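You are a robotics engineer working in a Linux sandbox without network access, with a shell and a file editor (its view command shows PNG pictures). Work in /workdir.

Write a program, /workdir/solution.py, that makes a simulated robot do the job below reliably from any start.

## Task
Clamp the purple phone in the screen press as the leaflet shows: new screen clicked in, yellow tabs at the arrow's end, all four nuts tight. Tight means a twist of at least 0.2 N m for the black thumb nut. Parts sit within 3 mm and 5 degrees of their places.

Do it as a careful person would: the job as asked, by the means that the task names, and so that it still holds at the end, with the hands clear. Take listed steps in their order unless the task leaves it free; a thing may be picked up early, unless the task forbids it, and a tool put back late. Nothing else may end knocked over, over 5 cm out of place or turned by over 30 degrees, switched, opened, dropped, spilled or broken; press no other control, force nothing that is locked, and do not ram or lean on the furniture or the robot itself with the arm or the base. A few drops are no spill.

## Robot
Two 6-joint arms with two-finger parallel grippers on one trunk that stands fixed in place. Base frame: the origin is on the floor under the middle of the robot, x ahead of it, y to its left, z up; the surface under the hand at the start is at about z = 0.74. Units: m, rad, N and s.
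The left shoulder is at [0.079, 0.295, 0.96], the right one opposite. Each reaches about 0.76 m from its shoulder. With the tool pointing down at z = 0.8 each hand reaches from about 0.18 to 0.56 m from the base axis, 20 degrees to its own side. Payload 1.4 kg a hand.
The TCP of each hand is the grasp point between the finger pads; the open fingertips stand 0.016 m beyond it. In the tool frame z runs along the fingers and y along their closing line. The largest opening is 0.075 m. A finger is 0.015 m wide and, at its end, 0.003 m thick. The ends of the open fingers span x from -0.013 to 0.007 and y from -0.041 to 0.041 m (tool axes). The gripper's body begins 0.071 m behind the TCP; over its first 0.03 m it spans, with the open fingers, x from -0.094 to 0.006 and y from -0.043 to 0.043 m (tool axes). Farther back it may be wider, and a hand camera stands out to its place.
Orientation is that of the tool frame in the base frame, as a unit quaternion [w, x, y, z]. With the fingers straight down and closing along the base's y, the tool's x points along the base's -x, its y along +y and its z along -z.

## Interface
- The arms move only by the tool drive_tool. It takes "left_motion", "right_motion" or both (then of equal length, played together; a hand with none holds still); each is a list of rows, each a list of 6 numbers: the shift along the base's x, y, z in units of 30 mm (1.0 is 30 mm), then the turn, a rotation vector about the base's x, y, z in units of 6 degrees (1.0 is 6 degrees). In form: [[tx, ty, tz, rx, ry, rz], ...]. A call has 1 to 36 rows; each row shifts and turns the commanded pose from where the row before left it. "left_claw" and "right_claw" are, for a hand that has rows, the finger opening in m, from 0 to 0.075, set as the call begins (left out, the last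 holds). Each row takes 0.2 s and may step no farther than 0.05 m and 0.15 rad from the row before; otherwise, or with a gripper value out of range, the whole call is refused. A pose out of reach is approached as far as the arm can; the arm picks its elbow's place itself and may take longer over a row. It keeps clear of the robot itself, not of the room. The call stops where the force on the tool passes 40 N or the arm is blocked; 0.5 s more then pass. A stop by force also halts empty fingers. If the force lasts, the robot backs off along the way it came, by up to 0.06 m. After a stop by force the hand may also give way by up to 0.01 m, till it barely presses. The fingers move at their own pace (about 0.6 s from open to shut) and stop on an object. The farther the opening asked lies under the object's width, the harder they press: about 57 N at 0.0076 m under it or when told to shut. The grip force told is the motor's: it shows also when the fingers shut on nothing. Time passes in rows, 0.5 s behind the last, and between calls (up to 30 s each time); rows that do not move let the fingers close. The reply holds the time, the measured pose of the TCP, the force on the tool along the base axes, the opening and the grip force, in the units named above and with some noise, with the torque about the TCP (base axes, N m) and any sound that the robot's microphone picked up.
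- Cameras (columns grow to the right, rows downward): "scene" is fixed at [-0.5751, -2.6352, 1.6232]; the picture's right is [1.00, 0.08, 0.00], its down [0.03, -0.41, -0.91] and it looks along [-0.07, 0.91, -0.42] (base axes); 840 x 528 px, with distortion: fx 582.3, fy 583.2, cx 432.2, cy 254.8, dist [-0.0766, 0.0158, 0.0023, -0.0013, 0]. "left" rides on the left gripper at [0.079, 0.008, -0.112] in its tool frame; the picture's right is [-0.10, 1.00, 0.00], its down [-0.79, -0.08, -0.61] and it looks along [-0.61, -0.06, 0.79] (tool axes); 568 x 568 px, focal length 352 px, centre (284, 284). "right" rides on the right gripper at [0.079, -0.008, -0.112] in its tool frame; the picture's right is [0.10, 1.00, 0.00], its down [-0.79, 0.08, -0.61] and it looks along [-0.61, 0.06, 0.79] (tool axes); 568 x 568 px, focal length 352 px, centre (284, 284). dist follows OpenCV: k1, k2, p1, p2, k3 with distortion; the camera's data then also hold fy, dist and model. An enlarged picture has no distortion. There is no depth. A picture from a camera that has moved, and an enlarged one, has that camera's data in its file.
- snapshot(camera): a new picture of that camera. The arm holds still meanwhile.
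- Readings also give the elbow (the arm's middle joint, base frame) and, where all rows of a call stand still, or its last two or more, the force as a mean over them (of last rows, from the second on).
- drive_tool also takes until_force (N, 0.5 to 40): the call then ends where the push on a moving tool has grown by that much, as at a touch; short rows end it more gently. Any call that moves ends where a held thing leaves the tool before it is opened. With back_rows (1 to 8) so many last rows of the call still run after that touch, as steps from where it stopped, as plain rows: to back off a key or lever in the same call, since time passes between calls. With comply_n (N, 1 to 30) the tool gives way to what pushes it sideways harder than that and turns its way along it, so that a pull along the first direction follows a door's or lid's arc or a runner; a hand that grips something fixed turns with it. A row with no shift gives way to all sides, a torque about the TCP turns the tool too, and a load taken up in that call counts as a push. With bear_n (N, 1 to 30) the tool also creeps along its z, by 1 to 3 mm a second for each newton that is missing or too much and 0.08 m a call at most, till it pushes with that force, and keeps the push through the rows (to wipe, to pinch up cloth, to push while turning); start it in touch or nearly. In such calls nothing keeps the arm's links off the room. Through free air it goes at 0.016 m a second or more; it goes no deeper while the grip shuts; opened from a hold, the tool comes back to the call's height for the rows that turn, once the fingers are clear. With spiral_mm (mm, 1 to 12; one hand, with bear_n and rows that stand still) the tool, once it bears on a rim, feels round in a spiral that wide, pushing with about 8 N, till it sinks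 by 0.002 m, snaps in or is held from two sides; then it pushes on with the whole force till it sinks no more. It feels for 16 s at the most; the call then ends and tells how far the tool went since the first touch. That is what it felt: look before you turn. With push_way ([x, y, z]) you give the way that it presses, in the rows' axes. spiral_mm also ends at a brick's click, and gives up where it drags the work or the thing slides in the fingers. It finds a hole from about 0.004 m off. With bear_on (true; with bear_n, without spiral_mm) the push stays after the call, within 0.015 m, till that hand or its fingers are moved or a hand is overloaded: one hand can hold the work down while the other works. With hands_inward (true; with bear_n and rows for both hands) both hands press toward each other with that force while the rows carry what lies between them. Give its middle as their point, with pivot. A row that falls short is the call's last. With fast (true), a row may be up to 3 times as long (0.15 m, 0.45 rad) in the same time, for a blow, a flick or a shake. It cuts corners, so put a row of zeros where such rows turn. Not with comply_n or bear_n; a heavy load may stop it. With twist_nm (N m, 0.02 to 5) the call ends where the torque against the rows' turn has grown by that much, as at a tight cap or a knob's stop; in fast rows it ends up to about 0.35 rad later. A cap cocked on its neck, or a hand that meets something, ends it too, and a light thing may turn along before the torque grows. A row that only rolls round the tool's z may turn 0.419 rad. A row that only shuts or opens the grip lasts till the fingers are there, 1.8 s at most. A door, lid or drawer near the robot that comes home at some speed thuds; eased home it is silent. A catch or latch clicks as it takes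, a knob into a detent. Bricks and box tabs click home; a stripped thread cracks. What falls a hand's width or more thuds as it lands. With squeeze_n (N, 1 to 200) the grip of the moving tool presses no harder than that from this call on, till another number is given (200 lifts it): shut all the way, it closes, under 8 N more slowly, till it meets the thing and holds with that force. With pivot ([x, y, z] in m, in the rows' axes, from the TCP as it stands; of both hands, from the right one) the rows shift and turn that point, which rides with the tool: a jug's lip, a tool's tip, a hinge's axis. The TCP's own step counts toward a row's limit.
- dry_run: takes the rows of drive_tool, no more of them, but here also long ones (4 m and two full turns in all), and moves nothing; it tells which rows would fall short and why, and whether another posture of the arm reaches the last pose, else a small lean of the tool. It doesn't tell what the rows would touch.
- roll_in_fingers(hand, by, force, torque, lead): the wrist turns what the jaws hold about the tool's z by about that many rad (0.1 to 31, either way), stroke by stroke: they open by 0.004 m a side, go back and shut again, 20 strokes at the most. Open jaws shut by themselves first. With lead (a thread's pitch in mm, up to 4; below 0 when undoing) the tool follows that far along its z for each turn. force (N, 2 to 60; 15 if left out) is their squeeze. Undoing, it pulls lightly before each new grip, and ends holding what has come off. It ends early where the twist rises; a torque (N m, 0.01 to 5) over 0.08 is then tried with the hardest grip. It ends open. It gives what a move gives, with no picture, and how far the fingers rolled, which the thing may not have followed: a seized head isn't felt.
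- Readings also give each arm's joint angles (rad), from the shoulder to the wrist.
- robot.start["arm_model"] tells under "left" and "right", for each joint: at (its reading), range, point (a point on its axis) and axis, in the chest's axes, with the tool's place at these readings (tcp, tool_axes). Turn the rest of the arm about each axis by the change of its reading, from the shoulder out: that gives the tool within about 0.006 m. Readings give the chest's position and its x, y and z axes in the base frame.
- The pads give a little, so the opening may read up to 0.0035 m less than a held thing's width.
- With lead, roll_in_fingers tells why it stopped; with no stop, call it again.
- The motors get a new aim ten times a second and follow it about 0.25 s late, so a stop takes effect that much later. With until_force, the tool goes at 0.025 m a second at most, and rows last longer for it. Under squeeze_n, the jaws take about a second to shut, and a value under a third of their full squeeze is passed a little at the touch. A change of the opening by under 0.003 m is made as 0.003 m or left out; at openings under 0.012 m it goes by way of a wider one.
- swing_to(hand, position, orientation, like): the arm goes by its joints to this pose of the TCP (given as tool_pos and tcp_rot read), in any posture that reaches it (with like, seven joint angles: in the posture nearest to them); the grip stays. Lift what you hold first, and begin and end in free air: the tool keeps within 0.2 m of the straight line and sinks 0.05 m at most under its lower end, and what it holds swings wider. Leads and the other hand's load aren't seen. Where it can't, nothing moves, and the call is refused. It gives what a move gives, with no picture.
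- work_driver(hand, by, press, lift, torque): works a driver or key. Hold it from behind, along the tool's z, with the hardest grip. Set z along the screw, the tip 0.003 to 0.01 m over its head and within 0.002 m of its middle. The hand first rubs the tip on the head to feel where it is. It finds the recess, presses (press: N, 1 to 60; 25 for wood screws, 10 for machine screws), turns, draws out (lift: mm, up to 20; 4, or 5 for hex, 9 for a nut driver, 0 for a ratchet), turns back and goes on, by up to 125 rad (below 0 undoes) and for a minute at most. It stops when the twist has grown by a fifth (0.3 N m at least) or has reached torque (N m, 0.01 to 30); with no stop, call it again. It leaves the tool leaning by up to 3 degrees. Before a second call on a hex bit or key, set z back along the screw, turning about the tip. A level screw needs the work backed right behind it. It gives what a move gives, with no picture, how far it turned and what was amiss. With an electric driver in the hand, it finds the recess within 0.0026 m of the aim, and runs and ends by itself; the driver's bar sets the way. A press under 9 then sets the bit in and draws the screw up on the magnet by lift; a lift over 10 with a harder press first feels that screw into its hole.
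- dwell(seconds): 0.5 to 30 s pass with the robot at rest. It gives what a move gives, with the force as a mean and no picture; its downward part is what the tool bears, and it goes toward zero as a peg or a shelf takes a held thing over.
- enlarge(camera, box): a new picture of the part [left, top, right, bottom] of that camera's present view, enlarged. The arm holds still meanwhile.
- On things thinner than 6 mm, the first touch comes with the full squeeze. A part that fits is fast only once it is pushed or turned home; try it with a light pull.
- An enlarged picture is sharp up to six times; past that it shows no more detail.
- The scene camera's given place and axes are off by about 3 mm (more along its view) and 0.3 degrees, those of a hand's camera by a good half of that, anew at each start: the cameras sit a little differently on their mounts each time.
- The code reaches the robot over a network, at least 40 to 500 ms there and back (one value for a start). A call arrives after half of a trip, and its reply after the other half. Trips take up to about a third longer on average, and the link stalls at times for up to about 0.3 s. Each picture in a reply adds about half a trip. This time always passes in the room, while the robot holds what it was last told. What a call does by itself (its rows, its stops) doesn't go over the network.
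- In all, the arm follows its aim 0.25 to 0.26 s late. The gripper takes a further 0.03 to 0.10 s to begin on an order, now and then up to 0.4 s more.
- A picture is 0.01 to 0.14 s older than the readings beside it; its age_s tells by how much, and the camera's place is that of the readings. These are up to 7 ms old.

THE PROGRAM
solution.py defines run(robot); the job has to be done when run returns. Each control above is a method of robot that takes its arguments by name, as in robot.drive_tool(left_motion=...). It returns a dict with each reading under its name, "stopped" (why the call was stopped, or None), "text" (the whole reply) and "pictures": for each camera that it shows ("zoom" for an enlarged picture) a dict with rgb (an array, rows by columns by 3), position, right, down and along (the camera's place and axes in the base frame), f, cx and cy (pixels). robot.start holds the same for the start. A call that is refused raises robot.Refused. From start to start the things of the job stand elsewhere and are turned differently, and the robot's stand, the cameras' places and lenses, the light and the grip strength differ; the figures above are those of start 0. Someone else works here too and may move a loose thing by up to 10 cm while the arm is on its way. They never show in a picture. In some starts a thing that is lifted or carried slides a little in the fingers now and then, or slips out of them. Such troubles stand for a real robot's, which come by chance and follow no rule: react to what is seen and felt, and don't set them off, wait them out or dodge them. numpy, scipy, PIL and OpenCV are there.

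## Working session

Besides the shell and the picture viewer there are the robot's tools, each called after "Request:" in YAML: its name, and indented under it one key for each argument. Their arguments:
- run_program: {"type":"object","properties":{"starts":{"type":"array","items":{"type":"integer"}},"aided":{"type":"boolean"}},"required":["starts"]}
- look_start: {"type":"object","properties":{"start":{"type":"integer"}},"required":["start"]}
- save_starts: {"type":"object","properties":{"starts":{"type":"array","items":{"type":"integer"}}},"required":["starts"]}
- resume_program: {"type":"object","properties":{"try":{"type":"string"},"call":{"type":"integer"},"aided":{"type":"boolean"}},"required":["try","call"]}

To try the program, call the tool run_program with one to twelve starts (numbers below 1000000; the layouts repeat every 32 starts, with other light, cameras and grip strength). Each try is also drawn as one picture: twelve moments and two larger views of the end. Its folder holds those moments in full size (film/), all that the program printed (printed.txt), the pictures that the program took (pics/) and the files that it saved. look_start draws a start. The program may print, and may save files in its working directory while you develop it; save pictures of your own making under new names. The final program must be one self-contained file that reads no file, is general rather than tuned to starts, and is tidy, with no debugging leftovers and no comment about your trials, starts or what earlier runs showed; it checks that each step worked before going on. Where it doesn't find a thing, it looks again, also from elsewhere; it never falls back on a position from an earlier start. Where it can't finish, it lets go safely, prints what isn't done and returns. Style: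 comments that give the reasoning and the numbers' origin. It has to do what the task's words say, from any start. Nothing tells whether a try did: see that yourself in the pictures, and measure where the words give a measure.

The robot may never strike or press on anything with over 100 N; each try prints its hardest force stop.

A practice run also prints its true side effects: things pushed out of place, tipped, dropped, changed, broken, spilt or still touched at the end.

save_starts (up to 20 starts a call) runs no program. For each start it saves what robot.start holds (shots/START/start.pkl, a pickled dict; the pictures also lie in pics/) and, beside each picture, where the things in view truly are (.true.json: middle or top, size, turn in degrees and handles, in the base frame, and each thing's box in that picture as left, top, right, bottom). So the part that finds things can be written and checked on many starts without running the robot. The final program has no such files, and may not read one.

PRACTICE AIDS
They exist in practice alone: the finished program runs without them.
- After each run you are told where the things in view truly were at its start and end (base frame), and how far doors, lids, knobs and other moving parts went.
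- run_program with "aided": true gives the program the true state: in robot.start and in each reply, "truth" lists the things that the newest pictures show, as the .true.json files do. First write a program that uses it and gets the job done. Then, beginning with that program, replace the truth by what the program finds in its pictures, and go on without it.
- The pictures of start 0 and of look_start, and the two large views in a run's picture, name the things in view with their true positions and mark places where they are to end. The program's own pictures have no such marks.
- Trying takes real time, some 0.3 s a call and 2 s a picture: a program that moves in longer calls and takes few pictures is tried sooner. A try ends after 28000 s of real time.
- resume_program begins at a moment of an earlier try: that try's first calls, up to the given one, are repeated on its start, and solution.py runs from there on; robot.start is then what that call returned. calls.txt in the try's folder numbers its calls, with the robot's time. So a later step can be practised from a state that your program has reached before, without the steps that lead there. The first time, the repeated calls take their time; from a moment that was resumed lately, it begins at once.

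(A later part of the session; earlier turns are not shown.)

```bash
cd /workdir/dev; cat src/70_hands*
```

```text
# ---------------------------------------------------------------- looking, taking and putting down

PARKED = {hand: shift(0.27, 0.43 * side, 0.98) @ pointing(0.4 * side, 0.1) for hand, side in SIDE.items()}
# Points that the survey looks at: depth behind the table's near edge, y, and a turn of the hand in degrees.
# The right hand begins where it sees the base, which ties its errors to those of the left one.
SURVEY = {"left": [(0.15, 0.47, -10), (0.27, 0.44, 0), (0.24, 0.26, 0), (0.22, 0.10, 15), (0.11, 0.15, 0), (0.13, 0.32, 30)],
          "right": [(0.22, 0.10, -10), (0.28, -0.05, -15), (0.26, -0.21, 0), (0.12, -0.24, 0), (0.11, -0.02, -20),
                    (0.19, -0.10, 25)]}
COUNTS = {"base": 1, "stop": 2, "phone": 1, "screen": 1, "pad": 1, "plate": 1, "bar": 2, "nut": 4}
# How far a thing may lie from where it was gripped (tool axes), and from where it was let go.
HOLD_SIGMA = np.r_[np.array([2.5, 0.7, 1.5]) * MM, np.array([0.7, 3, 0.7]) * DEG]
SLIP_SIGMA = np.r_[np.array([8, 0.5, 6]) * MM, np.array([0.5, 12, 0.5]) * DEG]
LET_GO = np.r_[np.array([2.5, 2.5, 2.0]) * MM, np.array([2, 2, 3]) * DEG]
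CREEP = np.r_[np.array([0.3, 0.3, 0.02]) * MM, np.array([0.01, 0.01, 0.15]) * DEG]
# How a thing is brought to a place: the heights over it at which it is lined up (just above pins, stops or
# studs), how closely if it can be and at worst, the height under which it may be let go, and the pushes
# that are tried till then: a force (N) with a wiggle, or with the robot's own spiral search of that width.
Entry = namedtuple("Entry", "heights within worst caught pushes")
WIGGLES = [(3, 0), (4, 0)]
OVER_PINS = WIGGLES + [(5, 4), (4, 0), (8, 0)]
ONTO_MAT = Entry([0.012], 3 * MM, 0.02, 0.006, WIGGLES)


def misfit(body, pose):
    """How far the body's corners are, at most, beside and above their places at this pose."""
    if body.kind == "nut":
        points = np.array([[0, 0, 0], [0, 0, 0.006]])
    else:
        points = np.vstack([piece.points for piece in body.pieces])
    error = apply(body.pose, points) - apply(pose, points)
    return np.hypot(error[:, 0], error[:, 1]).max(), error[:, 2].max()


class Workshop:
    """Both arms and the map: finds things, and carries them from one pose to another."""

    def __init__(self, robot):
        self.robot, self.world, self.free = robot, World(), FreeSpace()
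        self.arms = {hand: Arm(robot, hand, self.world) for hand in SIDE}
        self.parked = set()
        self.taken_at = None   # where the thing now carried lay before
        self.edge = np.mean([near_edge(arm.view_of(robot.start["pictures"][hand])) for hand, arm in self.arms.items()])

    # -- moving about

    def obstacles(self, without=None):
        """All solids on the map. The leaflet leans back from at least 25 mm behind the farthest thing before it."""
        bodies = [body for body in self.world.bodies if body is not without]
        out = [solid for body in bodies for solid in solids(body.pieces, body.pose)]
        for base in self.world.of_kind("base"):
            before = [solid[3][0] for body in self.world.bodies for solid in solids(body.pieces, body.pose)
                      if abs(body.pose[1, 3] - base.pose[1, 3]) < 0.3]
            out += solids(SHAPES["leaflet"], shift(max(before) + 0.025, base.pose[1, 3], TABLE))
        return out

    def use(self, hand):
        """Hand the table to one arm; the other waits aside."""
        for other, arm in self.arms.items():
            if other != hand and other not in self.parked:
                self.travel(arm, PARKED[other])
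                self.parked.add(other)
        self.parked.discard(hand)
        return self.arms.get(hand)

    def lifted_clear(self, arm, pose, obstacles, opening):
        """How far a pose has to be raised for the hand and its load to pass 18 mm clear of everything."""
        for height in np.arange(0, 0.2, 0.008):
            moving = solids(hand_shape(opening), raised(pose, height))
            if arm.held:
                moving += solids(arm.held.pieces, raised(pose, height) @ arm.in_hand)
            if (min(solid[2][2] for solid in moving) > TABLE + 0.035 and gap(moving, obstacles, 0.018) >= 0.018
                    and stand_gap(raised(pose, height)) > -0.004):
                break
        return height

    def travel(self, arm, pose, opening=None):
        """Up, across by the joints (which keeps them in range) and down. A load is carried low, so that
        it comes to no harm if it slips."""
        obstacles, start = self.obstacles(arm.held), arm.truly(arm.aim)
        width = round(max(arm.width, opening or 0), 3)
        first, last = arm.joints_for(start), arm.joints_for(pose)
        count = int(max(np.max(np.abs(last - first) / [0.06, 0.06, 0.08, 0.11, 0.11, 0.11]), 2)) + 1
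        path = [arm.truly(forward(arm.hand, first + (last - first) * k / count)) for k in range(count + 1)]
        floor = np.array([step[2, 3] + self.lifted_clear(arm, step, obstacles, width) for step in path])
        # The arm lags and cuts corners, so each height also holds for the steps beside it.
        floor = np.max([floor, np.r_[floor[1:], floor[-1]], np.r_[floor[0], floor[:-1]]], axis=0)
        path = [arm.within_reach(raised(step, z - step[2, 3])) for step, z in zip(path, floor)]
        if path[0][2, 3] > start[2, 3] + 0.012:
            arm.require(arm.glide(path[0], 0.015))
        aims = [arm.aim_for(step) for step in path[1:]]
        arm.require(arm.drive(aims, opening))
        if norm(between(path[-1], pose)) > 0.002:
            arm.require(arm.glide(pose, 0.012))

    def viewpoint(self, arm, point, distance=0.24, turn=0.0):
        """A pose from which the point shows in the clear part of the picture, above the fingers."""
        heading = np.arctan2(*(point - swivel_axis(arm.hand))[1::-1]) + turn
        eye = arm.mount @ shift(0, -0.3 * distance, 0.95 * distance)
        tried = [shift(*point) @ pointing(heading, pitch * DEG) @ shift(*-eye[:3, 3])
                 for pitch in (0, 5, -5, 10, -10, 15, 20, 25, 30)]
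        return next((pose for pose in tried if arm.room_at(pose) > 0.06), max(tried, key=arm.room_at))

    def nearer(self, point):
        return self.use(min(SIDE, key=lambda hand: norm(point - swivel_axis(hand))))

    # -- the survey

    def calibrate_mount(self, arm):
        """The fingertips are where the tool frame says, so their picture tells where the camera sits."""
        steps = []
        for opening, radius in ((0.03, 0.035), (OPEN, 0.055)):
            arm.grip(opening, rows=4)
            view = arm.look(apply(arm.tool, [0, 0, 0.005]), radius)
            fingers = Body("fingers", view.tool, view.fingers)
            fit(view, [fingers], spread(np.full(3, 2 * MM), np.full(3, 0.1 * DEG), FIXED), reaches=(16, 10, 5, 3))
            if fingers.merit > 0:
                steps.append(between(np.eye(4), inv(fingers.pose) @ view.tool))
        if steps:
            arm.mount = moved(np.eye(4), np.mean(steps, axis=0)) @ arm.mount
        return len(steps) == 2

    def survey_pictures(self, jitter=0.0):
        """Pictures of the whole table, each with the arm's reply at the time."""
        shots = []
        for hand, postures in SURVEY.items():
            arm = self.use(hand)
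            for depth, y, turn in postures:
                point = np.array([self.edge + depth + jitter / 20, y, TABLE])
                self.travel(arm, self.viewpoint(arm, point, 0.35, turn * DEG + jitter), OPEN)
                view = arm.look()
                shots.append((arm, arm.reply, view))
                if not arm.calibrated and light_behind_fingers(view):
                    arm.calibrated = self.calibrate_mount(arm)
            if not arm.calibrated:
                arm.calibrated = self.calibrate_mount(arm)
        return shots

    def replay(self, shots):
        """Go through stored pictures as if the arms stood there again."""
        for arm, reply, view in shots:
            present, arm.reply = arm.reply, reply
            self.world.forget(arm, 0.0)
            view.tool, view.mount = arm.tool, arm.mount
            yield arm, view
            arm.reply = present
            self.world.forget(arm, 0.0)

    def map_things(self, shots):
        """Enter all things. Where there are too many of a kind, those seen most often are kept."""
        sightings = {}
        for groups in ((SINGLE, ("bar", "stop")), (("plate",), ("nut",))):
            for arm, view in self.replay(shots):
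                self.free.add(view)
                for kinds in groups:
                    for body in register_nuts(self.world, view) if "nut" in kinds else register(self.world, arm, view, kinds):
                        sightings[body] = sightings.get(body, 0) + body.support
        for kind, count in COUNTS.items():
            for rank, body in enumerate(sorted(self.world.of_kind(kind), key=lambda body: -sightings.get(body, 0))):
                if rank >= count or body not in sightings:
                    self.world.bodies.remove(body)

    def missing(self):
        return [kind for kind, count in COUNTS.items() if len(self.world.of_kind(kind)) < count]

    def survey(self):
        shots = self.survey_pictures()
        # A first pass takes out the degrees by which the arms are off; the map is made in a second.
        for arm, view in self.replay(shots):
            register(self.world, arm, view, SINGLE)
        self.world.bodies.clear()
        for arm in self.arms.values():
            self.world.enter(arm, ERROR_SIGMA)
        self.map_things(shots)
        self.search(shots)

    def search(self, shots):
        """Look for missing things in these pictures, and then all over the table, each time from other places."""
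        for jitter in (None, 0.35, -0.35, 0.7):
            if jitter and self.missing():
                shots = self.survey_pictures(jitter)
            views = [(view, self.world.tool_covariance(arm)) for arm, view in self.replay(shots)]
            for kind in self.missing():
                while kind in self.missing() and relocate(self.world, views, kind):
                    pass
        if self.missing():
            raise Trouble("cannot find: " + ", ".join(self.missing()))

    def pictures_round(self, point):
        arm, shots = self.nearer(point), []
        for turn, aside in ((0.5, (0.04, 0.03, 0)), (0, (0, 0, 0)), (-0.5, (-0.02, -0.03, 0))):
            self.travel(arm, self.viewpoint(arm, np.r_[point[:2], TABLE] + aside, 0.32, turn), OPEN)
            view = arm.look()
            shots.append((arm, arm.reply, view))
        return shots

    def find_again(self, body):
        """A thing was moved or has slipped out: look round its last place, and then all over the table."""
        shots = self.pictures_round(body.pose[:3, 3])
        if self.world.riders(body):
            return self.follow_base(body, shots)
        self.world.bodies.remove(body)
        self.search(shots)

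    def follow_base(self, base, shots):
        """The base is found again, with all that is on it, by its stops: its red bed may be covered."""
        group = [base] + self.world.riders(base)
        poses = [body.pose for body in group]
        stops = [body for body in group if body.kind == "stop"]
        for arm, view in self.replay(shots):
            tried = detect(view, "stop", self.world.tool_covariance(arm), work_area(view), astray=True)
            for seen, stop in product(tried, stops):
                old = poses[group.index(stop)]
                move = levelled(seen.pose, PLATE_TOP) @ inv(levelled(old, PLATE_TOP))
                if abs(yaw_of(move)) < 60 * DEG:
                    for body, pose in zip(group, poses):
                        body.pose = move @ pose
                    self.world.blur(base, LYING / 5)
                    if base in self.world.observe(arm, view, [base] + stops, (16, 10, 5, 2.5)):
                        return
        raise Trouble("cannot find the press")

    # -- single pictures

    def check_hold(self, arm, view):
        """Measure how the held thing lies in the fingers. Edges of things close by mislead the fit, so
        once there is a measure, it stands until another fits clearly better."""
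        body, axes = arm.held, np.kron(np.eye(2), view.tool[:3, :3])
        tried = []
        for sigma, reaches, bonus in ((FIXED, (2.5,), 0.1 if arm.hold_seen else -0.05),
                                      (HOLD_SIGMA, (8, 4, 2.5), 0), (SLIP_SIGMA, (30, 16, 8, 4, 2.5), -0.05)):
            covariance = spread(sigma, FIXED)
            covariance[:6, :6] = axes @ covariance[:6, :6] @ axes.T
            body.pose = view.tool @ arm.in_hand
            fit(view, [body], covariance, self.world.bodies, np.array(reaches) * max(1, view.f / 600))
            tried.append((body.merit + bonus, body.support, body.pose))
            if tried[-1][0] > 0.42:
                break
        _, body.support, body.pose = max(tried, key=lambda item: item[0])
        if body.support > 0.55:
            arm.in_hand, arm.hold_seen = inv(view.tool) @ body.pose, True
        body.pose = view.tool @ arm.in_hand
        return body.support > 0.45

    def catch_up(self, arm, view, body):
        """Edges close by would hold a fit that is some millimetres off, so a wide search is tried against it."""
        start, tool = body.pose, view.tool
        merits = []
        for doubt, reaches in ((2 * MM, (6, 2.5)), (10 * MM, (28, 14, 7, 2.5))):
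            covariance = spread([doubt, doubt, 0.1 * MM, 1e-3, 1e-3, 10 * doubt], FIXED)
            covariance[6:, 6:] += self.world.tool_covariance(arm)
            fit(view, [body], covariance, self.world.bodies, reaches)
            merits.append(body.merit)
            seen, body.pose, view.tool = tool @ inv(view.tool) @ body.pose, start, tool
            if merits[0] > 0.35:
                return
        if merits[1] > max(merits[0] + 0.08, 0.1):
            self.world.move(body, flat(*seen[:2, 3], 0, between(start, seen)[5]) @ shift(*-start[:2, 3]))
            self.world.blur(body, CREEP * 10)

    def glance(self, arm, sought=None):
        """Take a picture and fit what lies round the hand; gives the bodies that were found."""
        view = arm.look()
        if arm.held:
            self.check_hold(arm, view)
        if sought and sought.kind != "nut":
            self.catch_up(arm, view, sought)
        bodies = [body for body in self.world.bodies if body is not arm.held and (body.on or body.kind != "nut")
                  and norm((body.pose - view.tool)[:2, 3]) < (0.03 if body.kind == "nut" else 0.25)]
        for body in bodies:
            if body.kind != "nut":
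                self.world.blur(body, CREEP / 2 if body.on else CREEP)
        return self.world.observe(arm, view, bodies)

    def sight_nut(self, arm, nut):
        """See in an enlarged picture how a nut lies."""
        centre = apply(nut.pose, [0, 0, 0.01])
        ground = max(TABLE + REST_TOP / 2 * MM, (nut.pose - grounded("nut", nut.pose))[2, 3])
        view = arm.look(centre, 0.04)
        scene = [body for body in self.world.bodies if body is not nut]
        best = adjust_nut(view, nut.pose, scene, 4 if tipped("nut", nut.pose) else 1)
        for place, patch in dark_spots(view, ground):
            if best.merit < 0.42 and norm((place - centre)[:2]) < 0.025:
                best = max(best, fit_nut(view, patch, scene, ground), key=lambda body: body.merit)
        if best.merit < 0:
            return False
        # The nut is round, so its frame is kept turned as it was.
        change = between(best.pose, nut.pose)[3:] @ best.pose[:3, 2]
        nut.pose, nut.support = best.pose @ rot_z(change), best.support
        return True

    def sight(self, arm, body, doubt):
        """Find a body where the map has it, give or take doubt (m)."""
        self.world.blur(body, np.r_[doubt, doubt, 0, 0, 0, doubt * 15])
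        found = self.glance(arm, body)
        return self.sight_nut(arm, body) if body.kind == "nut" else body in found

    # -- taking and putting down

    def take(self, arm, body, grasp):
        """Pick a body up. False, with nothing touched, if it doesn't lie as the plan had it."""
        planned, opening = body.pose, grasp.before
        top = max(solid[3][2] for solid in solids(body.pieces, body.pose))
        above = top + 0.006 - apply(planned @ grasp.approach, [0, 0, FINGERTIP * MM])[2]
        self.travel(arm, arm.within_reach(raised(planned @ grasp.approach, above + 0.035)), opening)
        for doubt, height, within in ((0.004, above, 1.5 * MM), (0.001, 0.0, 0.9 * MM)):
            if not self.sight(arm, body, doubt):
                raise Lost(body)
            change = between(planned, body.pose)
            if norm(change[:3]) > 0.012 or norm(change[3:]) > 12 * DEG:
                return False
            arm.settle(raised(body.pose @ grasp.approach, height), within)
        arm.grip(0.0, GRIPS[body.kind][0], rows=1)
        if abs(arm.width - grasp.width + 0.001) > 0.004:
            self.let_go(arm, opening)
            raise Lost(body)
        # The jaws have centred the thing and turned it square to themselves.
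        lying = inv(arm.tool) @ body.pose
        arm.held, arm.hold_seen, arm.hold_width = body, False, arm.width
        arm.in_hand = shift(*(lying - inv(grasp.approach))[:3, 3] * [1, 0, 1]) @ inv(grasp.pose)
        self.taken_at = arm.tool @ arm.in_hand
        arm.glide(raised(arm.truly(arm.aim), 0.02), 0.005)
        self.glance(arm)
        return True

    def let_go(self, arm, opening, lift=0.03):
        body, arm.held = arm.held, None
        arm.grip(opening, rows=3)
        arm.aim = arm.reading
        arm.glide(arm.within_reach(raised(arm.tool, lift)), 0.006)
        if body:
            self.world.enter(body, LET_GO)

    def align(self, arm, goal, entry, anchor):
        """Bring the held thing to goal(), going by pictures of it and of what lies under it.
        At the end of the arm's reach, 2 degrees of lean gain 8 mm, and the parts' play allows that."""
        def wanted():
            return arm.within_reach(goal(), 2 * DEG, arm.in_hand)

        for _ in range(6):
            if arm.room_at(wanted() @ inv(arm.in_hand)) < -0.02 or not arm.settle(wanted() @ inv(arm.in_hand)):
                return False
            self.glance(arm, anchor)
            off = misfit(arm.held, wanted())[0]
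            if off < entry.within:
                break
        return off < entry.worst

    def hover(self, arm, pose, anchor):
        """Bring the held thing over a pose, and make sure that the body it is to go on is still there."""
        for height in (0.015, 0.035, 0.06):
            self.travel(arm, arm.within_reach(raised(pose @ inv(arm.in_hand), height)))
            if anchor in self.glance(arm, anchor) or anchor is None:
                return
        raise Lost(anchor)

    def put(self, arm, target, entry, anchor=None):
        """Line the held thing up over target() by sight, and lower it by feel. Its height in the fingers
        is known to 2 mm or so only, which later tries allow for."""
        body = arm.held
        for doubt in (0.0, 1.5 * MM, 3 * MM):
            body.pieces = SHAPES[body.kind]
            self.hover(arm, raised(target(), entry.heights[0]), anchor)
            for height in entry.heights:
                if body.kind == "screen" and height < 0.01:
                    body.pieces = INLAID_SCREEN
                if not self.align(arm, lambda: raised(target(), height), entry, anchor):
                    break
            else:
                if not entry.pushes:
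                    return True
                for force, spiral in entry.pushes:
                    if spiral:
                        arm.bear_down([arm.aim] * 3, force, spiral_mm=spiral)
                    else:
                        arm.bear_down(arm.shaken([arm.aim] * 9), force)
                    self.glance(arm, anchor)
                    if misfit(body, target())[1] < entry.caught + doubt:
                        return True
        return False
```

```bash
cd /workdir/dev; cat src/80_job*
```

```text
# ---------------------------------------------------------------- the job

SCREEN_SEAT = 5.5   # over the phone's underside once it has clicked in; it lies 1 mm higher before
PAD_SEAT = BED_TOP + SCREEN_SEAT + 3
PLATE_SEAT, BAR_SEAT, NUT_SEAT = PAD_SEAT + 8, PAD_SEAT + 18, PAD_SEAT + 28
THREAD_START = 64.0   # a nut slides down its stud this far, and then sinks by the M6 pitch with each turn
PITCH = 1 * MM


def both_ways(x, z, yaw=0.0):
    return [flat(x * MM, 0, z * MM, yaw + turn) for turn in (0, np.pi)]


# For each kind: its seats in the base's frame, each with the poses that fill it.
SEATS = {"stop": [[flat(-s * (PIN_X + STOP_HOLE_X) * MM, 0, PLATE_TOP * MM, (s < 0) * np.pi)] for s in (1, -1)],
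         "phone": [[shift(z=BED_TOP * MM)]],
         "screen": [[shift(z=(BED_TOP + SCREEN_SEAT) * MM)]],
         "pad": [both_ways(0, PAD_SEAT)],
         "plate": [both_ways(0, PLATE_SEAT)],
         "bar": [both_ways(s * STUD_X, BAR_SEAT, np.pi / 2) for s in (1, -1)],
         "nut": [[flat(i * STUD_X * MM, j * STUD_Y * MM, THREAD_START * MM, turn * DEG) for turn in range(0, 360, 15)]
                 for i, j in QUADRANTS]}
# The stops' bevels take up about 3 mm. A bar can hang on a ledge of the studs, 6 mm over its seat. The screen
# has 1.2 mm of play and is let go 5 mm over its seat: any lower, the fingertips would meet the phone's lips.
ENTRIES = {"stop": Entry([0.015], 0.9 * MM, 3 * MM, 0.004, OVER_PINS),
           "phone": Entry([0.023], 1.2 * MM, 3 * MM, 0.007, WIGGLES),
           "screen": Entry([0.017, 0.005], 0.7 * MM, 1.2 * MM, 0.0, []),
           "pad": Entry([0.015], 1.2 * MM, 2.5 * MM, 0.005, WIGGLES),
           "plate": Entry([0.008], 0.9 * MM, 2 * MM, 0.003, WIGGLES),
           "bar": Entry([0.024], 0.9 * MM, 3 * MM, 0.003, OVER_PINS),
           "nut": Entry([0.009], 0.8 * MM, 2.5 * MM, 0.003, OVER_PINS)}
SEATED = np.r_[np.array([1.2, 1.2, 0.3]) * MM, np.array([0.2, 0.2, 1.0]) * DEG]
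JAMMED = np.r_[np.array([1.2, 1.2, 2.0]) * MM, np.array([1.2, 1.2, 1.0]) * DEG]
ON_STUD = np.r_[np.array([0.25, 0.25, 1.0]) * MM, np.array([1.0, 1.0, 0.01]) * DEG]
RUN_DOWN = -0.3 * MM  # a nut's height as seen, about 1 mm before it bears: the black rim shows it a little low
SNUG, TIGHT = 0.09, 0.4   # N m; twice the twist asked for, since it eases off once the nut stands still


class Job(Workshop):
    """The leaflet's steps."""

    def __init__(self, robot):
        super().__init__(robot)
        self.failed = []   # tool poses at which a carry went wrong

    @property
    def base(self):
        return self.world.of_kind("base")[0]

    def loose(self, kind):
        bodies = [body for body in self.world.of_kind(kind) if not body.on]
        return sorted(bodies, key=lambda body: norm((body.pose - self.base.pose)[:2, 3]))

    def planner(self, body):
        return Planner(self.arms.values(), body.kind, self.obstacles(body), self.failed)

    def spots(self, body, attitude=np.eye(4)):
        return self.free.spots(body.kind, [other for other in self.world.bodies if other is not body], attitude)

    def back_off(self):
        """Free the working hand, unless it carries something, and lift it."""
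        for hand, arm in self.arms.items():
            if hand not in self.parked and not arm.held:
                self.let_go(arm, min(OPEN, max(arm.width, arm.hold_width) + 0.01))

    def persist(self, step, tries, what):
        """Repeat a step till it reports success; what gets lost on the way is looked for."""
        cause = ""
        for _ in range(tries):
            try:
                if step():
                    return
            except Trouble as trouble:
                cause = f" ({trouble})"
                self.back_off()
                if isinstance(trouble, Lost):
                    self.find_again(trouble.body)
        raise Trouble(what + cause)

    # -- carrying parts

    def carry(self, way, body, target, entry, anchor=None):
        """Take a thing and leave it at target(). If it can't be brought there, it goes back where it was."""
        arm, arrived = self.use(way.arm.hand), False
        if not self.take(arm, body, way.grasp):
            return False
        try:
            arrived = self.put(arm, target, entry, anchor)
        except Lost as lost:
            # A thing that slips out right over its place may have fallen into it.
            arrived = lost.body is body and misfit(body, target())[0] < 0.004
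            if not arrived:
                raise
        finally:
            if arm.held and not arrived:
                self.failed.append(target() @ way.grasp.pose)
                self.put_back(arm)
        if arrived:
            self.let_go(arm, way.grasp.after, 0.04)
        return arrived

    def put_back(self, arm):
        self.lift_off(arm)
        self.put(arm, lambda: self.taken_at, ONTO_MAT)
        self.let_go(arm, min(OPEN, arm.width + PUT_SPARE))

    def set_down(self, way, body):
        """Carry a thing to a place on the mat."""
        if self.carry(way, body, lambda: way.target, ONTO_MAT):
            body.pose = levelled(body.pose, 0) if tilt_of(way.target) < 30 * DEG else way.target
            self.world.enter(body, SEATED * [3, 3, 1, 1, 1, 3])

    def sits(self, arm, body, seat):
        """Whether the thing just let go shows on its seat; if so, it rides on the base from now on.
        The screen's tab may be hidden; its proof is the click."""
        left, body.pose = body.pose, self.base.pose @ seat
        for other in self.world.riders(self.base):
            self.world.blur(other, CREEP * 2)
        self.world.enter(body, {"nut": ON_STUD, "screen": SEATED}.get(body.kind, JAMMED), self.base)
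        found = body in self.glance(arm, self.base) or body.kind == "screen"
        if found and max(misfit(body, self.base.pose @ seat)) < 0.0035:
            if body.kind != "nut":
                seen = inv(self.base.pose) @ body.pose
                body.pose = self.base.pose @ flat(*seen[:2, 3], seat[2, 3], yaw_of(seen))
                self.world.enter(body, SEATED, self.base)
            return True
        body.pose, body.pieces = left, SHAPES[body.kind]
        self.world.enter(body, LET_GO)
        return False

    def stand_up(self, body):
        """One carry that leaves a tipped nut or stop upright, or else on its side and facing so that the next
        one can. Let go with up to 20 degrees of lean it rights itself: it would tip over only past 35."""
        if body.kind == "nut":
            body.pose = body.pose @ rot_z(np.arctan2(-body.pose[2, 1], -body.pose[2, 0]))
        side = -DEG * np.sign(body.pose[2, 0])
        upright = sorted(((cost + lean / 8, pose) for lean in (0, 10, 20)
                          for cost, pose in self.spots(body, rot_y(lean * side))[:400]), key=lambda spot: spot[0])
        planner = self.planner(body)
        way = planner.direct(body.pose, upright, 0.015)
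        if not way.arm:
            way = planner.relayed(body.pose, self.spots(body, rot_y(90 * side)), upright[:300], 0.015)
        if not way.arm:
            raise Trouble(f"a {body.kind} cannot be stood up")
        self.set_down(way, body)

    def touch(self, arm, body, on_body, opening):
        """Bring the fingertips to 2 mm over a pose given in the body's frame."""
        self.travel(arm, arm.within_reach(raised(body.pose @ on_body, 0.04)), max(opening, 0.03))
        if not self.sight(arm, body.on or body, 0.001):
            raise Lost(body.on or body)
        arm.grip(opening, 10, rows=1)
        arm.settle(raised(body.pose @ on_body, 0.002))

    def lift_off(self, arm):
        arm.aim = arm.reading
        arm.glide(arm.within_reach(raised(arm.tool, 0.04)), 0.006)

    def swivel(self, body):
        """A far part that lies square to the arm can't be gripped, since the hand can't lean sideways over
        it. Both fingertips, pressed on its top, turn it on its rails (44 mm long) and draw it a little nearer."""
        planner, top = self.planner(body), body.pieces[0].points[:, 2].max()
        best = Way()
        for turn in np.array([-25, -18, 18, 25]) * DEG:
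            target = body.pose @ shift(y=-0.007 * np.sign(body.pose[0, 1])) @ rot_z(turn)
            if gap(solids(body.pieces, target), self.obstacles(body)[:-1], 0.003) < 0.002:
                continue
            taking = min(planner.taking(arm, grasp, target) for arm in self.arms.values()
                         for grasp in side_grasps(body.kind) if grasp.approach is grasp.pose or grasp.cost < 6)
            for arm, yaw, pitch in product(self.arms.values(), (-np.pi / 2, np.pi / 2), np.arange(0, 51, 5) * DEG):
                tips = shift(z=top + TIP_HALF_WIDTH * MM * np.sin(pitch)) @ pointing(yaw, pitch) @ shift(z=-FINGERTIP * MM)
                cost = taking + pitch + sum(planner.strain(arm, pose @ tips, 0.07, 0.02) for pose in (body.pose, target))
                if cost < best.cost:
                    best = Way(cost, arm, Grasp(tips, 0.07, 0), target=inv(body.pose) @ target)
        if not best.arm:
            raise Trouble(f"the {body.kind} is out of reach")
        arm = self.use(best.arm.hand)
        self.touch(arm, body, best.grasp.pose, 0.07)
        start, step = body.pose, between(body.pose, body.pose @ best.target)
        aims = [arm.aim_for(raised(moved(start, step * k / 15) @ best.grasp.pose, 0.002)) for k in range(16)]
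        arm.bear_down(aims[:1] * 6 + aims, 4)
        self.lift_off(arm)
        body.pose = start @ best.target
        if not self.sight(arm, body, 0.004):
            raise Lost(body)

    def bring(self, body, poses):
        """One carry towards a seat: onto it (true if it then sits), or to the mat for another grip or arm."""
        if tipped(body.kind, body.pose):
            self.stand_up(body)
            return False
        for pose in poses:
            # It may have fallen into its place.
            if max(misfit(body, self.base.pose @ pose)) < 0.004:
                arm = self.nearer(body.pose[:3, 3])
                self.travel(arm, self.viewpoint(arm, body.pose[:3, 3], 0.2), OPEN)
                if self.sits(arm, body, pose):
                    return True
                break
        entry, under, offset, drop = ENTRIES[body.kind], self.base, np.eye(4), 0.0
        if body.kind == "screen":
            under, offset, drop = self.world.of_kind("phone")[0], shift(z=-BED_TOP * MM), entry.heights[-1]
        planner, targets = self.planner(body), [(0.0, raised(under.pose @ offset @ pose, drop)) for pose in poses]
        lift = entry.heights[0] - drop
        way = planner.direct(body.pose, targets, lift)
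        relay = planner.relayed(body.pose, self.spots(body), targets, lift, way.cost - 2) if way.cost > 4 else Way()
        if relay.arm:
            self.set_down(relay, body)
        elif way.arm:
            return (self.carry(way, body, lambda: under.pose @ offset @ poses[way.index], entry, self.base)
                    and self.sits(way.arm, body, poses[way.index]))
        elif body.kind in ("phone", "screen", "pad", "plate") and planner.endings(body.pose, targets, lift):
            self.swivel(body)
        else:
            raise Trouble(f"the {body.kind} or its place is out of reach")
        return False

    def install(self, kind):
        """Fill the seats of a kind, the far ones first: later a part in front would be in the hand's way."""
        for poses in sorted(SEATS[kind], key=lambda poses: -(self.base.pose @ poses[0])[0, 3]):
            self.persist(lambda: self.bring(self.loose(kind)[0], poses), 10, f"the {kind} would not go onto its place")

    def press_on(self, body):
        """Press on the middle of a part in the press, harder each time, till the screen snaps in.
        A screen that lies on one of the phone's lips is rubbed round in circles till it drops between them."""
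        planner, top = self.planner(body), body.pieces[0].points[:, 2].max() + 0.003
        options = [(abs(pitch) / 15 + planner.strain(arm, body.pose @ tips, 0.0, 0.02), arm, tips)
                   for arm, yaw, pitch in product(self.arms.values(), range(0, 360, 15), range(-20, 51, 10))
                   for tips in [shift(z=top) @ pointing(yaw * DEG, pitch * DEG) @ shift(z=-FINGERTIP * MM)]]
        cost, arm, tips = min(options, key=lambda item: item[0] - 0.5 * min(item[1].room_at(body.pose @ item[2]), 0.6))
        if not np.isfinite(cost):
            raise Trouble(f"the {body.kind} is out of reach")
        self.touch(self.use(arm.hand), body, tips, 0.0)
        for radius, push in ((0, 20), (0, 25), (3 * MM, 25), (5 * MM, 30)):
            if self.robot.clicked:
                break
            if radius and body.kind == "screen":
                arm.bear_down([shift(radius * np.cos(a), radius * np.sin(a)) @ arm.aim for a in np.arange(24) * 0.5]
                              + [arm.aim], 3)
            arm.bear_down([arm.aim] * 12, push)
        self.lift_off(arm)
        return self.robot.clicked

    def click_in(self):
        self.persist(lambda: self.press_on(self.world.of_kind("screen")[0]), 3, "the screen would not click in")

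    # -- turning the nuts

    def height(self, nut):
        """How far a nut is over the bar."""
        return (inv(self.base.pose) @ nut.pose)[2, 3] - NUT_SEAT * MM

    def upright(self, nut):
        """The nut's place, with the base's axes."""
        return shift(*(nut.pose - self.base.pose)[:3, 3]) @ self.base.pose

    def stroke_for(self, nut):
        stroke = best_stroke(self.arms.values(), self.upright(nut), self.obstacles(nut))
        if stroke is None:
            raise Trouble("a nut is out of reach for turning")
        return stroke

    def hand_at(self, stroke, nut, yaw):
        return self.upright(nut) @ rot_z(yaw) @ stroke.grasp.pose

    def reach_for(self, stroke, nut):
        """Bring the open jaws round a nut on its stud."""
        arm = self.use(stroke.arm.hand)
        self.travel(arm, arm.within_reach(raised(self.hand_at(stroke, nut, stroke.first), 0.035)), stroke.grasp.before)
        self.world.blur(self.base, CREEP * 5)
        if nut not in self.glance(arm, self.base):
            raise Lost(self.base)
        arm.settle(self.hand_at(stroke, nut, stroke.first))

    def arc(self, stroke, nut, first, last, pace, push=0.0):
        yaws = np.linspace(first, last, int(abs(last - first) / pace) + 2)[1:]
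        return [stroke.arm.aim_for(raised(self.hand_at(stroke, nut, yaw), -push)) for yaw in yaws]

    def turn_nut(self, stroke, nut, angle, squeeze, twist, pace):
        """One stroke clockwise, leaving the jaws shut. Gives the angle turned and whether the twist ended it."""
        arm = stroke.arm
        self.world.blur(nut, [0, 0, 0.2 * MM, 0, 0, 0])
        self.glance(arm)
        if norm(between(arm.tool, self.hand_at(stroke, nut, stroke.first))[:3]) > 1.5 * MM:
            arm.settle(self.hand_at(stroke, nut, stroke.first))
        arm.grip(0.0, squeeze, rows=1)
        if abs(arm.width - stroke.grasp.width) > 0.003:
            raise Trouble("the fingers missed a nut")
        start, last = arm.reading, max(stroke.first - angle, stroke.last)
        arm.drive(self.arc(stroke, nut, stroke.first, last, pace, 1.5 * MM), twist_nm=twist)
        turned = (-yaw_of(arm.reading @ inv(start)) + 0.5) % (2 * np.pi) - 0.5
        nut.pose = raised(nut.pose, -PITCH * turned / (2 * np.pi))
        return turned, "torque grew" in (arm.reply["stopped"] or "")

    def swing_back(self, stroke, nut, turned):
        arm = stroke.arm
        arm.grip(stroke.grasp.before, rows=1)
        arm.drive(self.arc(stroke, nut, stroke.first - turned, stroke.first, 0.135))
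        arm.settle(self.hand_at(stroke, nut, stroke.first), 1.2 * MM)

    def run_down(self, nut, stroke):
        """Turn a nut down to just over the bar. One nut drawn up alone would tip the stack."""
        self.reach_for(stroke, nut)
        total = 0.0
        while total < 10 * 2 * np.pi:
            angle = max(0.3, 2 * np.pi * (self.height(nut) - RUN_DOWN + 0.2 * MM) / PITCH)
            turned, _ = self.turn_nut(stroke, nut, angle, 20, 0.25, 0.135)
            total += max(turned, 0.5)
            if self.height(nut) < RUN_DOWN:
                break
            self.swing_back(stroke, nut, turned)
        self.let_go(stroke.arm, stroke.grasp.before)
        return self.height(nut) < RUN_DOWN

    def draw_up(self, strokes, twist, angle):
        """Turn all nuts till each takes this twist, the highest first and by no more than angle at a time:
        a load on one corner levers the screen out of the phone. Gives the most that one was turned."""
        totals, waiting = dict.fromkeys(strokes, 0.0), list(strokes)
        for _ in range(40):
            nut = max(waiting, key=self.height) if twist == SNUG else waiting[0]
            self.reach_for(strokes[nut], nut)
            turned, stopped = self.turn_nut(strokes[nut], nut, angle, 57, twist, 0.06)
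            self.let_go(strokes[nut].arm, strokes[nut].grasp.before)
            totals[nut] += turned
            # The joints' friction can end the first light twist as it begins.
            done = stopped and (twist > SNUG or turned > 8 * DEG or totals[nut] > turned)
            waiting = [other for other in waiting if other is not nut] + [nut] * (not done)
            if not waiting:
                return max(totals.values())
        raise Trouble("a nut keeps turning")

    def tighten(self):
        # In the order of QUADRANTS, which runs crosswise.
        nuts = [min(self.world.of_kind("nut"), key=lambda nut: norm((nut.pose - self.base.pose @ poses[0])[:2, 3]))
                for poses in SEATS["nut"]]
        strokes = {nut: self.stroke_for(nut) for nut in nuts}
        for nut in nuts:
            self.persist(lambda: self.run_down(nut, strokes[nut]), 3, "a nut would not run down")
        for twist, angle in ((SNUG, 80), (0.18, 50), (0.28, 50), (TIGHT, 60)):
            self.persist(lambda: self.draw_up(strokes, twist, angle * DEG) >= 0, 3, "the nuts would not draw up")
        # Each nut eases its neighbours, so they are gone over till none gives more than the hand's spring.
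        self.persist(lambda: self.draw_up(strokes, TIGHT, 70 * DEG) < 35 * DEG, 4, "the nuts keep giving")
        if not self.robot.clicked:
            raise Trouble("the screen has popped out")

    def withdraw(self):
        """Leave both hands empty and clear of the table."""
        for arm in self.arms.values():
            if arm.held:
                self.put_back(arm)
        self.back_off()
        self.use(None)


def run(robot):
    job = Job(Ears(robot))
    steps = [("finding the parts", job.survey)]
    steps += [(f"placing the {kind}", partial(job.install, kind)) for kind in ("stop", "phone", "screen")]
    steps += [("clicking the screen in", job.click_in)]
    steps += [(f"placing the {kind}", partial(job.install, kind)) for kind in ("pad", "plate", "bar", "nut")]
    steps += [("tightening the nuts", job.tighten)]
    try:
        while steps:
            steps[0][1]()
            steps.pop(0)
    except Trouble as trouble:
        print(f"Gave up: {trouble}. Not done: {', '.join(name for name, _ in steps)}.")
    try:
        job.withdraw()
    except Trouble as trouble:
        print(f"The hands may not be clear: {trouble}.")
```

```bash
cd /workdir/dev; cat dbg.py ed.py t14.py t18.py truthworld.py resume.sh d11.py d18.py; cat sum.sh seg.sh
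```

```text
# ---- development hooks
import pickle, time, traceback
np.set_printoptions(precision=1, suppress=True, linewidth=200)
LOG = []
VERBOSE = []
def say(*a):
    VERBOSE.append(' '.join(str(x) for x in a))
def six(d): return np.r_[d[:3] / MM, d[3:] / DEG]
_look = Arm.look
def look(self, at=None, radius=None):
    v = _look(self, at, radius)
    import sys
    f = sys._getframe(1)
    LOG.append(dict(tag=f.f_code.co_name + '<' + f.f_back.f_code.co_name, hand=self.hand, t=self.reply['time_s'], call=NCALL[0],
                    reply={k: x for k, x in self.reply.items() if k not in ('pictures', 'arm_model', 'truth')},
                    png=cv2.imencode('.jpg', np.rint(v.rgb / np.float32(self.gain)).astype(np.uint8), [1, 97, cv2.IMWRITE_JPEG_SAMPLING_FACTOR, 0x111111])[1], gain=self.gain.copy(), f=v.f, c=v.centre + .5, tool=v.tool.copy(), mount=self.mount.copy(),
                    width=self.width, held=self.held and self.world.bodies.index(self.held), bodies=[(b.kind, b.pose.copy()) for b in self.world.bodies]))
    say(f'  [pic {len(LOG) - 1} call {NCALL[0]} t {self.reply["time_s"]:.0f} {LOG[-1]["tag"]}]')
    return v
Arm.look = look
NCALL = [0]
class Spy:
    def __init__(s, r): s.r = r; s.start = r.start; s.Refused = r.Refused
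    def __getattr__(s, n):
        def f(**k):
            NCALL[0] += 1
            out = getattr(s.r, n)(**k)
            if out.get('stopped') or 'short by' in out['text'] or out.get('sound') or 'heard' in out['text']:
                say('  call', NCALL[0], n, 'stopped', (out.get('stopped') or '')[:90], [l for l in out['text'].split('\n') if 'short' in l or 'sound' in l or 'heard' in l])
            return out
        return f
_drive = Arm.drive
def finish():
    pickle.dump(LOG, open('log.pkl', 'wb'))
    open('v.txt', 'w').write('\n'.join(VERBOSE) + '\n')
_glance = Workshop.glance
def glance(self, arm, *a, **k):
    t = arm.tool; h = arm.in_hand
    found = _glance(self, arm, *a, **k)
    LOG[-1].update(tool=arm.tool, bodies=[(b.kind, b.pose.copy()) for b in self.world.bodies])
    say('   tool', six(between(t, arm.tool)), ' '.join(f'{b.kind}:{b.support:.2f}' for b in found),
        *(('held', f'{arm.held.support:.2f}', six(between(h, arm.in_hand))) if arm.held else ()))
    return found
Workshop.glance = glance
def trace(cls, name, after=None):
    orig = getattr(cls, name)
    def f(self, *a, **k):
        r = orig(self, *a, **k)
        if after: after(self, r, *a, **k)
        return r
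    setattr(cls, name, f)
def force(a): return np.array(a.reply[a.hand + '_force'])
trace(Arm, 'settle', lambda s, r, pose, *a, **k: say('  settle', s.hand, six(between(pose, s.tool)), 'F', force(s)))
trace(Arm, 'grip', lambda s, r, o, *a, **k: say('  grip', s.hand, o, '->', s.width, s.reply[s.hand + '_finger_force'], 'F', force(s)))
trace(Workshop, 'sight_nut', lambda s, r, arm, n: say('  nut', r, n.pose[:3, 3] / MM, round(tilt_of(n.pose) / DEG), round(n.support, 2)))
_misfit = misfit
def misfit(body, pose):
    r = _misfit(body, pose); say('   misfit', body.kind, np.array(r) / MM, six(between(pose, body.pose))); return r
def describe(g):
    R = g.pose[:3, :3]
    return f'yaw {np.arctan2(-R[0,1],R[1,1])/DEG:.0f} pitch {np.arctan2(-R[2,0],-R[2,2])/DEG:.0f} lean {np.arcsin(R[2,1])/DEG:.0f} tip {apply(g.pose,[0,0,.016])/MM}'
def save(w, name):
    rb = w.robot; w.robot = None
    for a in w.arms.values(): a.robot = None; a.reply = {k: v for k, v in a.reply.items() if k != 'pictures'}
    st = dict(arms={h: {k: v for k, v in a.__dict__.items() if k not in ('world', 'held')} for h, a in w.arms.items()},
              held={h: a.held and w.world.bodies.index(a.held) for h, a in w.arms.items()},
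              bodies=[(b.kind, b.pose, w.world.slots[b]) for b in w.world.bodies], on=[bool(b.on) for b in w.world.bodies], slots={h: w.world.slots[a] for h, a in w.arms.items()},
              cov=w.world.covariance, bare=w.free.bare, parked=w.parked, edge=w.edge, clicked=rb.clicked, call=NCALL[0],
              pics={h: {k: (np.zeros((568, 1, 1), np.uint8) if k == 'rgb' else v) for k, v in p.items()} for h, p in rb.start['pictures'].items() if h in SIDE})
    pickle.dump(st, open(name + '.state', 'wb')); w.robot = rb
    for a in w.arms.values(): a.robot = rb
    say('== saved', name, 'at call', NCALL[0])
def restore(cls, robot, blob):
    import base64, zlib
    st = pickle.loads(zlib.decompress(base64.b64decode(blob)))
    w = cls.__new__(cls); w.robot = robot; w.world = World(); w.free = FreeSpace(); w.free.bare = st['bare']
    w.failed = []; w.taken_at = None; robot.clicked = st.get('clicked', True); w.parked = st['parked']; w.edge = st['edge']; w.sightings = {}; w.arms = {}; w.world.covariance = st['cov']; NCALL[0] = st['call']
    robot.start = dict(robot.start); robot.start['pictures'] = st['pics']
    for k, p, s in st['bodies']:
        b = Body(k, p); w.world.bodies.append(b); w.world.slots[b] = s; w.sightings[b] = 1
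    for b, on in zip(w.world.bodies, st.get('on', [])):
        if on:
            b.on = w.world.of_kind('base')[0]
            if b.kind == 'screen': b.pieces = INLAID_SCREEN
    for h, d in st['arms'].items():
        a = Arm.__new__(Arm); a.hold_width = 0.0; a.__dict__.update(d); a.robot = robot; a.world = w.world; w.world.slots[a] = st['slots'][h]
        a.held = None if st['held'][h] is None else w.world.bodies[st['held'][h]]; w.arms[h] = a
    return w

def way_text(w): return 'X' if not w.arm else f'{w.arm.hand} {w.cost:.1f} {describe(w.grasp)}{" skew" if w.grasp.approach is not w.grasp.pose else ""} to {w.target[:3,3]/MM}'
trace(Planner, 'direct', lambda s, r, *a, **k: say('plan', s.kind, way_text(r)))
trace(Arm, 'bear_down', lambda s, r, aims, f, **k: say('bear', f, k, 'z', round(s.tool[2, 3] / MM, 1), 'F', force(s), 't', round(s.reply['time_s'])))
_move = World.move
def move(self, body, change):
    say('caught up', body.kind, six(between(body.pose, change @ body.pose))); _move(self, body, change)
World.move = move
trace(Workshop, 'take', lambda s, r, a, b, g: say('take', b.kind, r))
trace(Workshop, 'put', lambda s, r, *a, **k: say('put', r))
trace(Job, 'sits', lambda s, r, a, b, *k: say('sits', b.kind, r, round(b.support, 2)))

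def tq(a): return np.array(a.reply[a.hand+'_ft_torque'])
trace(Job, 'turn_nut', lambda s, r, k, nut, angle, sq, tw, *a: say('turn', s.world.of_kind('nut').index(nut), f'h {s.height(nut)/MM:.2f} sup {nut.support:.2f} tw {tw} got {r[0]/DEG:.0f} {r[1]} Tz {tq(k.arm)[2]} F', force(k.arm)))
trace(Job, 'stroke_for', lambda s, k, n: say('stroke', n.pose[:3,3]/MM, k.arm.hand, describe(k.grasp), round((k.first-k.last)/DEG)))
trace(Job, 'press_on', lambda s, r, b: say('click', r))
trace(Job, 'swivel', lambda s, r, b: say('swivel', b.kind, b.pose[:3,3]/MM, yaw_of(b.pose)/DEG))
trace(Job, 'find_again', lambda s, r, b: say('found', b.kind, [(x.pose[:3,3]/MM, round(tilt_of(x.pose)/DEG)) for x in s.loose(b.kind)]))
trace(Job, 'search', lambda s, r, *a, **k: say('searched'))
trace(Job, 'map_things', lambda s, r, *a, **k: say('mapped, missing', s.missing()))
def _init(self, *a):
    Exception.__init__(self, *a); say('trouble', NCALL[0], *a)
Trouble.__init__ = _init
STEPS = ['survey', 'stop', 'phone', 'screen', 'click', 'pad', 'plate', 'bar', 'nut', 'tighten']
def steps(w, first='survey', last='tighten'):
    t0 = time.time(); name = None
    try:
        for name in STEPS[STEPS.index(first):STEPS.index(last) + 1]:
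            {'survey': w.survey, 'click': w.click_in, 'tighten': w.tighten}.get(name, lambda: w.install(name))()
            save(w, name)
        say('== DONE', NCALL[0], round(time.time() - t0))
    except Exception:
        say('== FAILED in', name, NCALL[0], traceback.format_exc()[-900:])
    try: w.withdraw()
    except Exception: say('== withdraw failed', traceback.format_exc()[-600:])
    finish()
def sub(f,a,b,n=1):
    f='/workdir/dev/'+f;s=open(f).read(); assert s.count(a)>=1,(f,a); open(f,'w').write(s.replace(a,b,n))
def cut(f,start,end,new):
    f='/workdir/dev/'+f;s=open(f).read();a=s.index(start);b=s.index(end,a) if end else len(s);open(f,'w').write(s[:a]+new+s[b:])
from truthworld import *
def describe(g):
    R = g.pose[:3, :3]
    return f'p{np.arctan2(-R[2,0],-R[2,2])/DEG:.0f}'+('l' if abs(R[2,1])>.01 else '')+('s' if g.approach is not g.pose else '')
for s in (map(int,sys.argv[1:]) if sys.argv[1:] else range(32)):
    w=truth_world(s);base=w.world.of_kind('base')[0];o=f'{s:2d}';t0=time.time()
    seats={'stop':[flat(-k*(PIN_X+STOP_HOLE_X)*MM,0,PLATE_TOP*MM,(k<0)*np.pi) for k in (1,-1)],'phone':[shift(z=.022)],'screen':[shift(z=.0315)],
      'pad':[flat(0,0,.031,a) for a in (0,np.pi)],'plate':[flat(0,0,.039,a) for a in (0,np.pi)],'bar':[flat(x,0,.049,a) for x in(-.036,.036) for a in (np.pi/2,-np.pi/2)]}
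    lifts=dict(stop=.015,phone=.023,screen=.014,pad=.014,plate=.008,bar=.024)
    for k in seats:
        for b in w.world.of_kind(k):
            T=[(0,base.pose@p) for p in seats[k]];far=max(p[0,3] for _,p in T);T=[t for t in T if t[1][0,3]>far-1e-4]
            P=Planner(w.arms.values(),k,w.obstacles(b));way=P.direct(b.pose,T,lifts[k]);tag=''
            if way.cost>4:
                r=P.relayed(b.pose,w.free.spots(k,[x for x in w.world.bodies if x is not b]),T,lifts[k],way.cost-2)
                if r.arm: tag=f'{r.arm.hand[0]}{r.cost:.0f}{describe(r.grasp)}>';way=P.direct(r.target,T,lifts[k])
            if way.cost>2 or tag: o+=f' {k[:3]}:{tag}'+(f'{way.arm.hand[0]}{way.cost:.0f}{describe(way.grasp)}' if way.arm else 'X')
            b.pose=T[way.index or 0][1];seats[k]=[p for p in seats[k] if norm(apply(base.pose@p,[0,0,0])-b.pose[:3,3])>.01]
    print(o,f'{time.time()-t0:.0f}s',flush=True)
from truthworld import *
def describe(g):
    R = g.pose[:3, :3]
    return f'p{np.arctan2(-R[2,0],-R[2,2])/DEG:.0f}'+('l' if abs(R[2,1])>.01 else '')+('s' if g.approach is not g.pose else '')
for s in (21,26,29,30):
    w=truth_world(s,Job)
    for k in ('phone','screen'): w.world.bodies.remove(w.world.of_kind(k)[0])
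    print(s,'base',w.base.pose[:2,3],yaw_of(w.base.pose)/DEG)
    for k in ('pad','plate'):
        b=w.world.of_kind(k)[0];P=w.planner(b);print(' ',k,b.pose[:2,3],yaw_of(b.pose)/DEG)
        sg=-np.sign(b.pose[0,1])
        for d in (0,10,15):
            o=''
            for th in (-20,-10,0,10,20):
                p=b.pose@shift(y=sg*d*MM)@rot_z(th*DEG)
                best=(np.inf,None,None)
                for g,a in product(grasps(k,p),w.arms.values()):
                    if g.cost>=best[0]: break
                    c=P.taking(a,g,p)
                    if c<best[0]: best=(c,a,g)
                o+=f' {th}:'+(f'{best[1].hand[0]}{best[0]:.1f}{describe(best[2])}' if best[1] else 'X').ljust(12)
            print('   ',d,o)
from env import *
from t6 import truth
HEIGHT=dict(base=70,stop=26,phone=8,screen=3,pad=8,plate=10,bar=10,nut=17)
def truth_world(s,cls=None):
    w=(cls or Workshop)(Fake(s));T=truth(s)
    for k,c,y,t in T:
        if k=='nut':
            p=shift(*c)@rot_z(y*DEG)@rot_y(t['tilt']*DEG)@shift(z=-.0085)
        else: p=flat(c[0],c[1],TABLE+LOOKS[k][1]*MM,y*DEG)
        w.world.enter(Body(k,p),LYING)
    P=w.free.points;bare=P[...,0]>w.edge+.01
    rests=[w.world.of_kind('screen')[0].pose]
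    bars=w.world.of_kind('bar');pl=w.world.of_kind('plate')[0]
    far=min(bars,key=lambda b:norm((b.pose-pl.pose)[:3,3]));near=max(bars,key=lambda b:norm((b.pose-pl.pose)[:3,3]))
    r=far.pose.copy();r[:3,3]+=(near.pose-far.pose)[:3,3]*15/55;rests.append(r)
    for r in rests:
        l=apply(inv(r),P);bare&=~((abs(l[...,0])<.11)&(abs(l[...,1])<.135))
    w.free.bare=bare;w.rests=rests
    return w
if __name__=='__main__':
    for s in range(32):
        w=truth_world(s);print(s,round(w.edge,3),w.missing(),[round(t[3]['tilt']) for t in truth(s) if t[0]=='nut'],w.world.of_kind('base')[0].pose[:2,3].round(2),'maxfree',w.free.distances(w.world.bodies).max().round(3))
    a=w.arms['left'];p=shift(.4,.3,.8)@pointing(0);o=w.obstacles()
    for f in (lambda:a.room_at(p),lambda:clearance(p,.05,o),lambda:w.free.spots('bar',w.world.bodies),lambda:grasps(w.world.of_kind('plate')[0])):
        t=time.time();[f() for _ in range(3)];print((time.time()-t)/3)
#!/bin/bash
# resume.sh statefile driver
cd /workdir
python3 - "$1" <<'PY'
import sys,zlib,base64,pickle
raw=open(sys.argv[1],'rb').read()
open('/workdir/dev/blob.py','w').write('BLOB=%r\n'%base64.b64encode(zlib.compress(raw)).decode())
print('call',pickle.loads(raw)['call'])
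PY
dev/build.sh dev/dbg.py dev/blob.py $2
def run(robot):
    steps(Job(Ears(Spy(robot))))
def run(robot):
    w=Job(Ears(Spy(robot)));w.survey();save(w,'survey')
    try:
        arm=w.use('left');B=w.base.pose
        stud=min([apply(B,[i*.036,j*.046,.045]) for i,j in QUADRANTS],key=lambda p:norm((p-swivel_axis('left'))[:2]))
        P=shift(*stud)@pointing(-0.2,20*DEG)@shift(z=-0.008)
        w.travel(arm,raised(P,.06),0.03);w.glance(arm,w.base);arm.settle(P);arm.grip(0,57)
        for k in range(1,7):
            arm.drive(arm.line(shift(-.007*k)@P,.002),until_force=30)
            print(k,arm.reading[:3,3]/MM,force(arm),arm.reply['stopped'])
            if arm.reply['stopped']: break
        w.let_go(arm,.03,.06)
    except Exception: print(traceback.format_exc())
    finish()
#!/bin/bash
# sum.sh run-number-prefixes...: one line of events per try
cd /workdir/runs
for n in "$@"; do for d in $(printf "%03d" $n)_start*; do
python3 - $d <<'PY'
import sys,re
d=sys.argv[1]
try: L=open(d+'/v.txt').read().split('\n')
except Exception: print(d,'no log',open(d+'/printed.txt').read()[-400:]);sys.exit()
o=[]
for l in L:
    if l.startswith('== saved'): o.append(l.split()[2][:3]+l.split()[-1])
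    elif l.startswith('== '): o.append(l[3:70])
    elif l.startswith('trouble'): o.append('!['+l[8:80]+']')
    elif re.match('(put|sits|take|click).*False',l): o.append('~'+l.split(' False')[0].replace(' ',':'))
    elif 'heard' in l: o.append('<'+l.split('heard: ')[1].split("'")[0]+l.split()[1]+'>')
    elif 'force on' in l or 'blocked' in l: o.append('FORCE'+l.split()[1])
    elif l.startswith('swivel'): o.append('swivel')
    elif l.startswith('mapped') and '[]' not in l: o.append(l[8:])
print(d,' '.join(o))
PY
done; done
#!/bin/bash
# seg.sh dir firstcall lastcall : compact log between two calls
awk -v a=$2 -v b=$3 '{ if (match($0,/call [0-9]+/)) c=substr($0,RSTART+5,RLENGTH-5)+0; if (c>=a && c<=b) print }' /workdir/runs/$1/v.txt | sed -E 's/ +/ /g; s/\[ /[/g; s/ t [0-9]+ glance<glance//; s/pic //; s/0\.([0-9]{2})\b/.\1/g; s/stopped stopped//' | tr '\n' '|' | sed -E 's/\| \[/\n[/g; s/\| ?/; /g' | cut -c1-${4:-330}
echo
```

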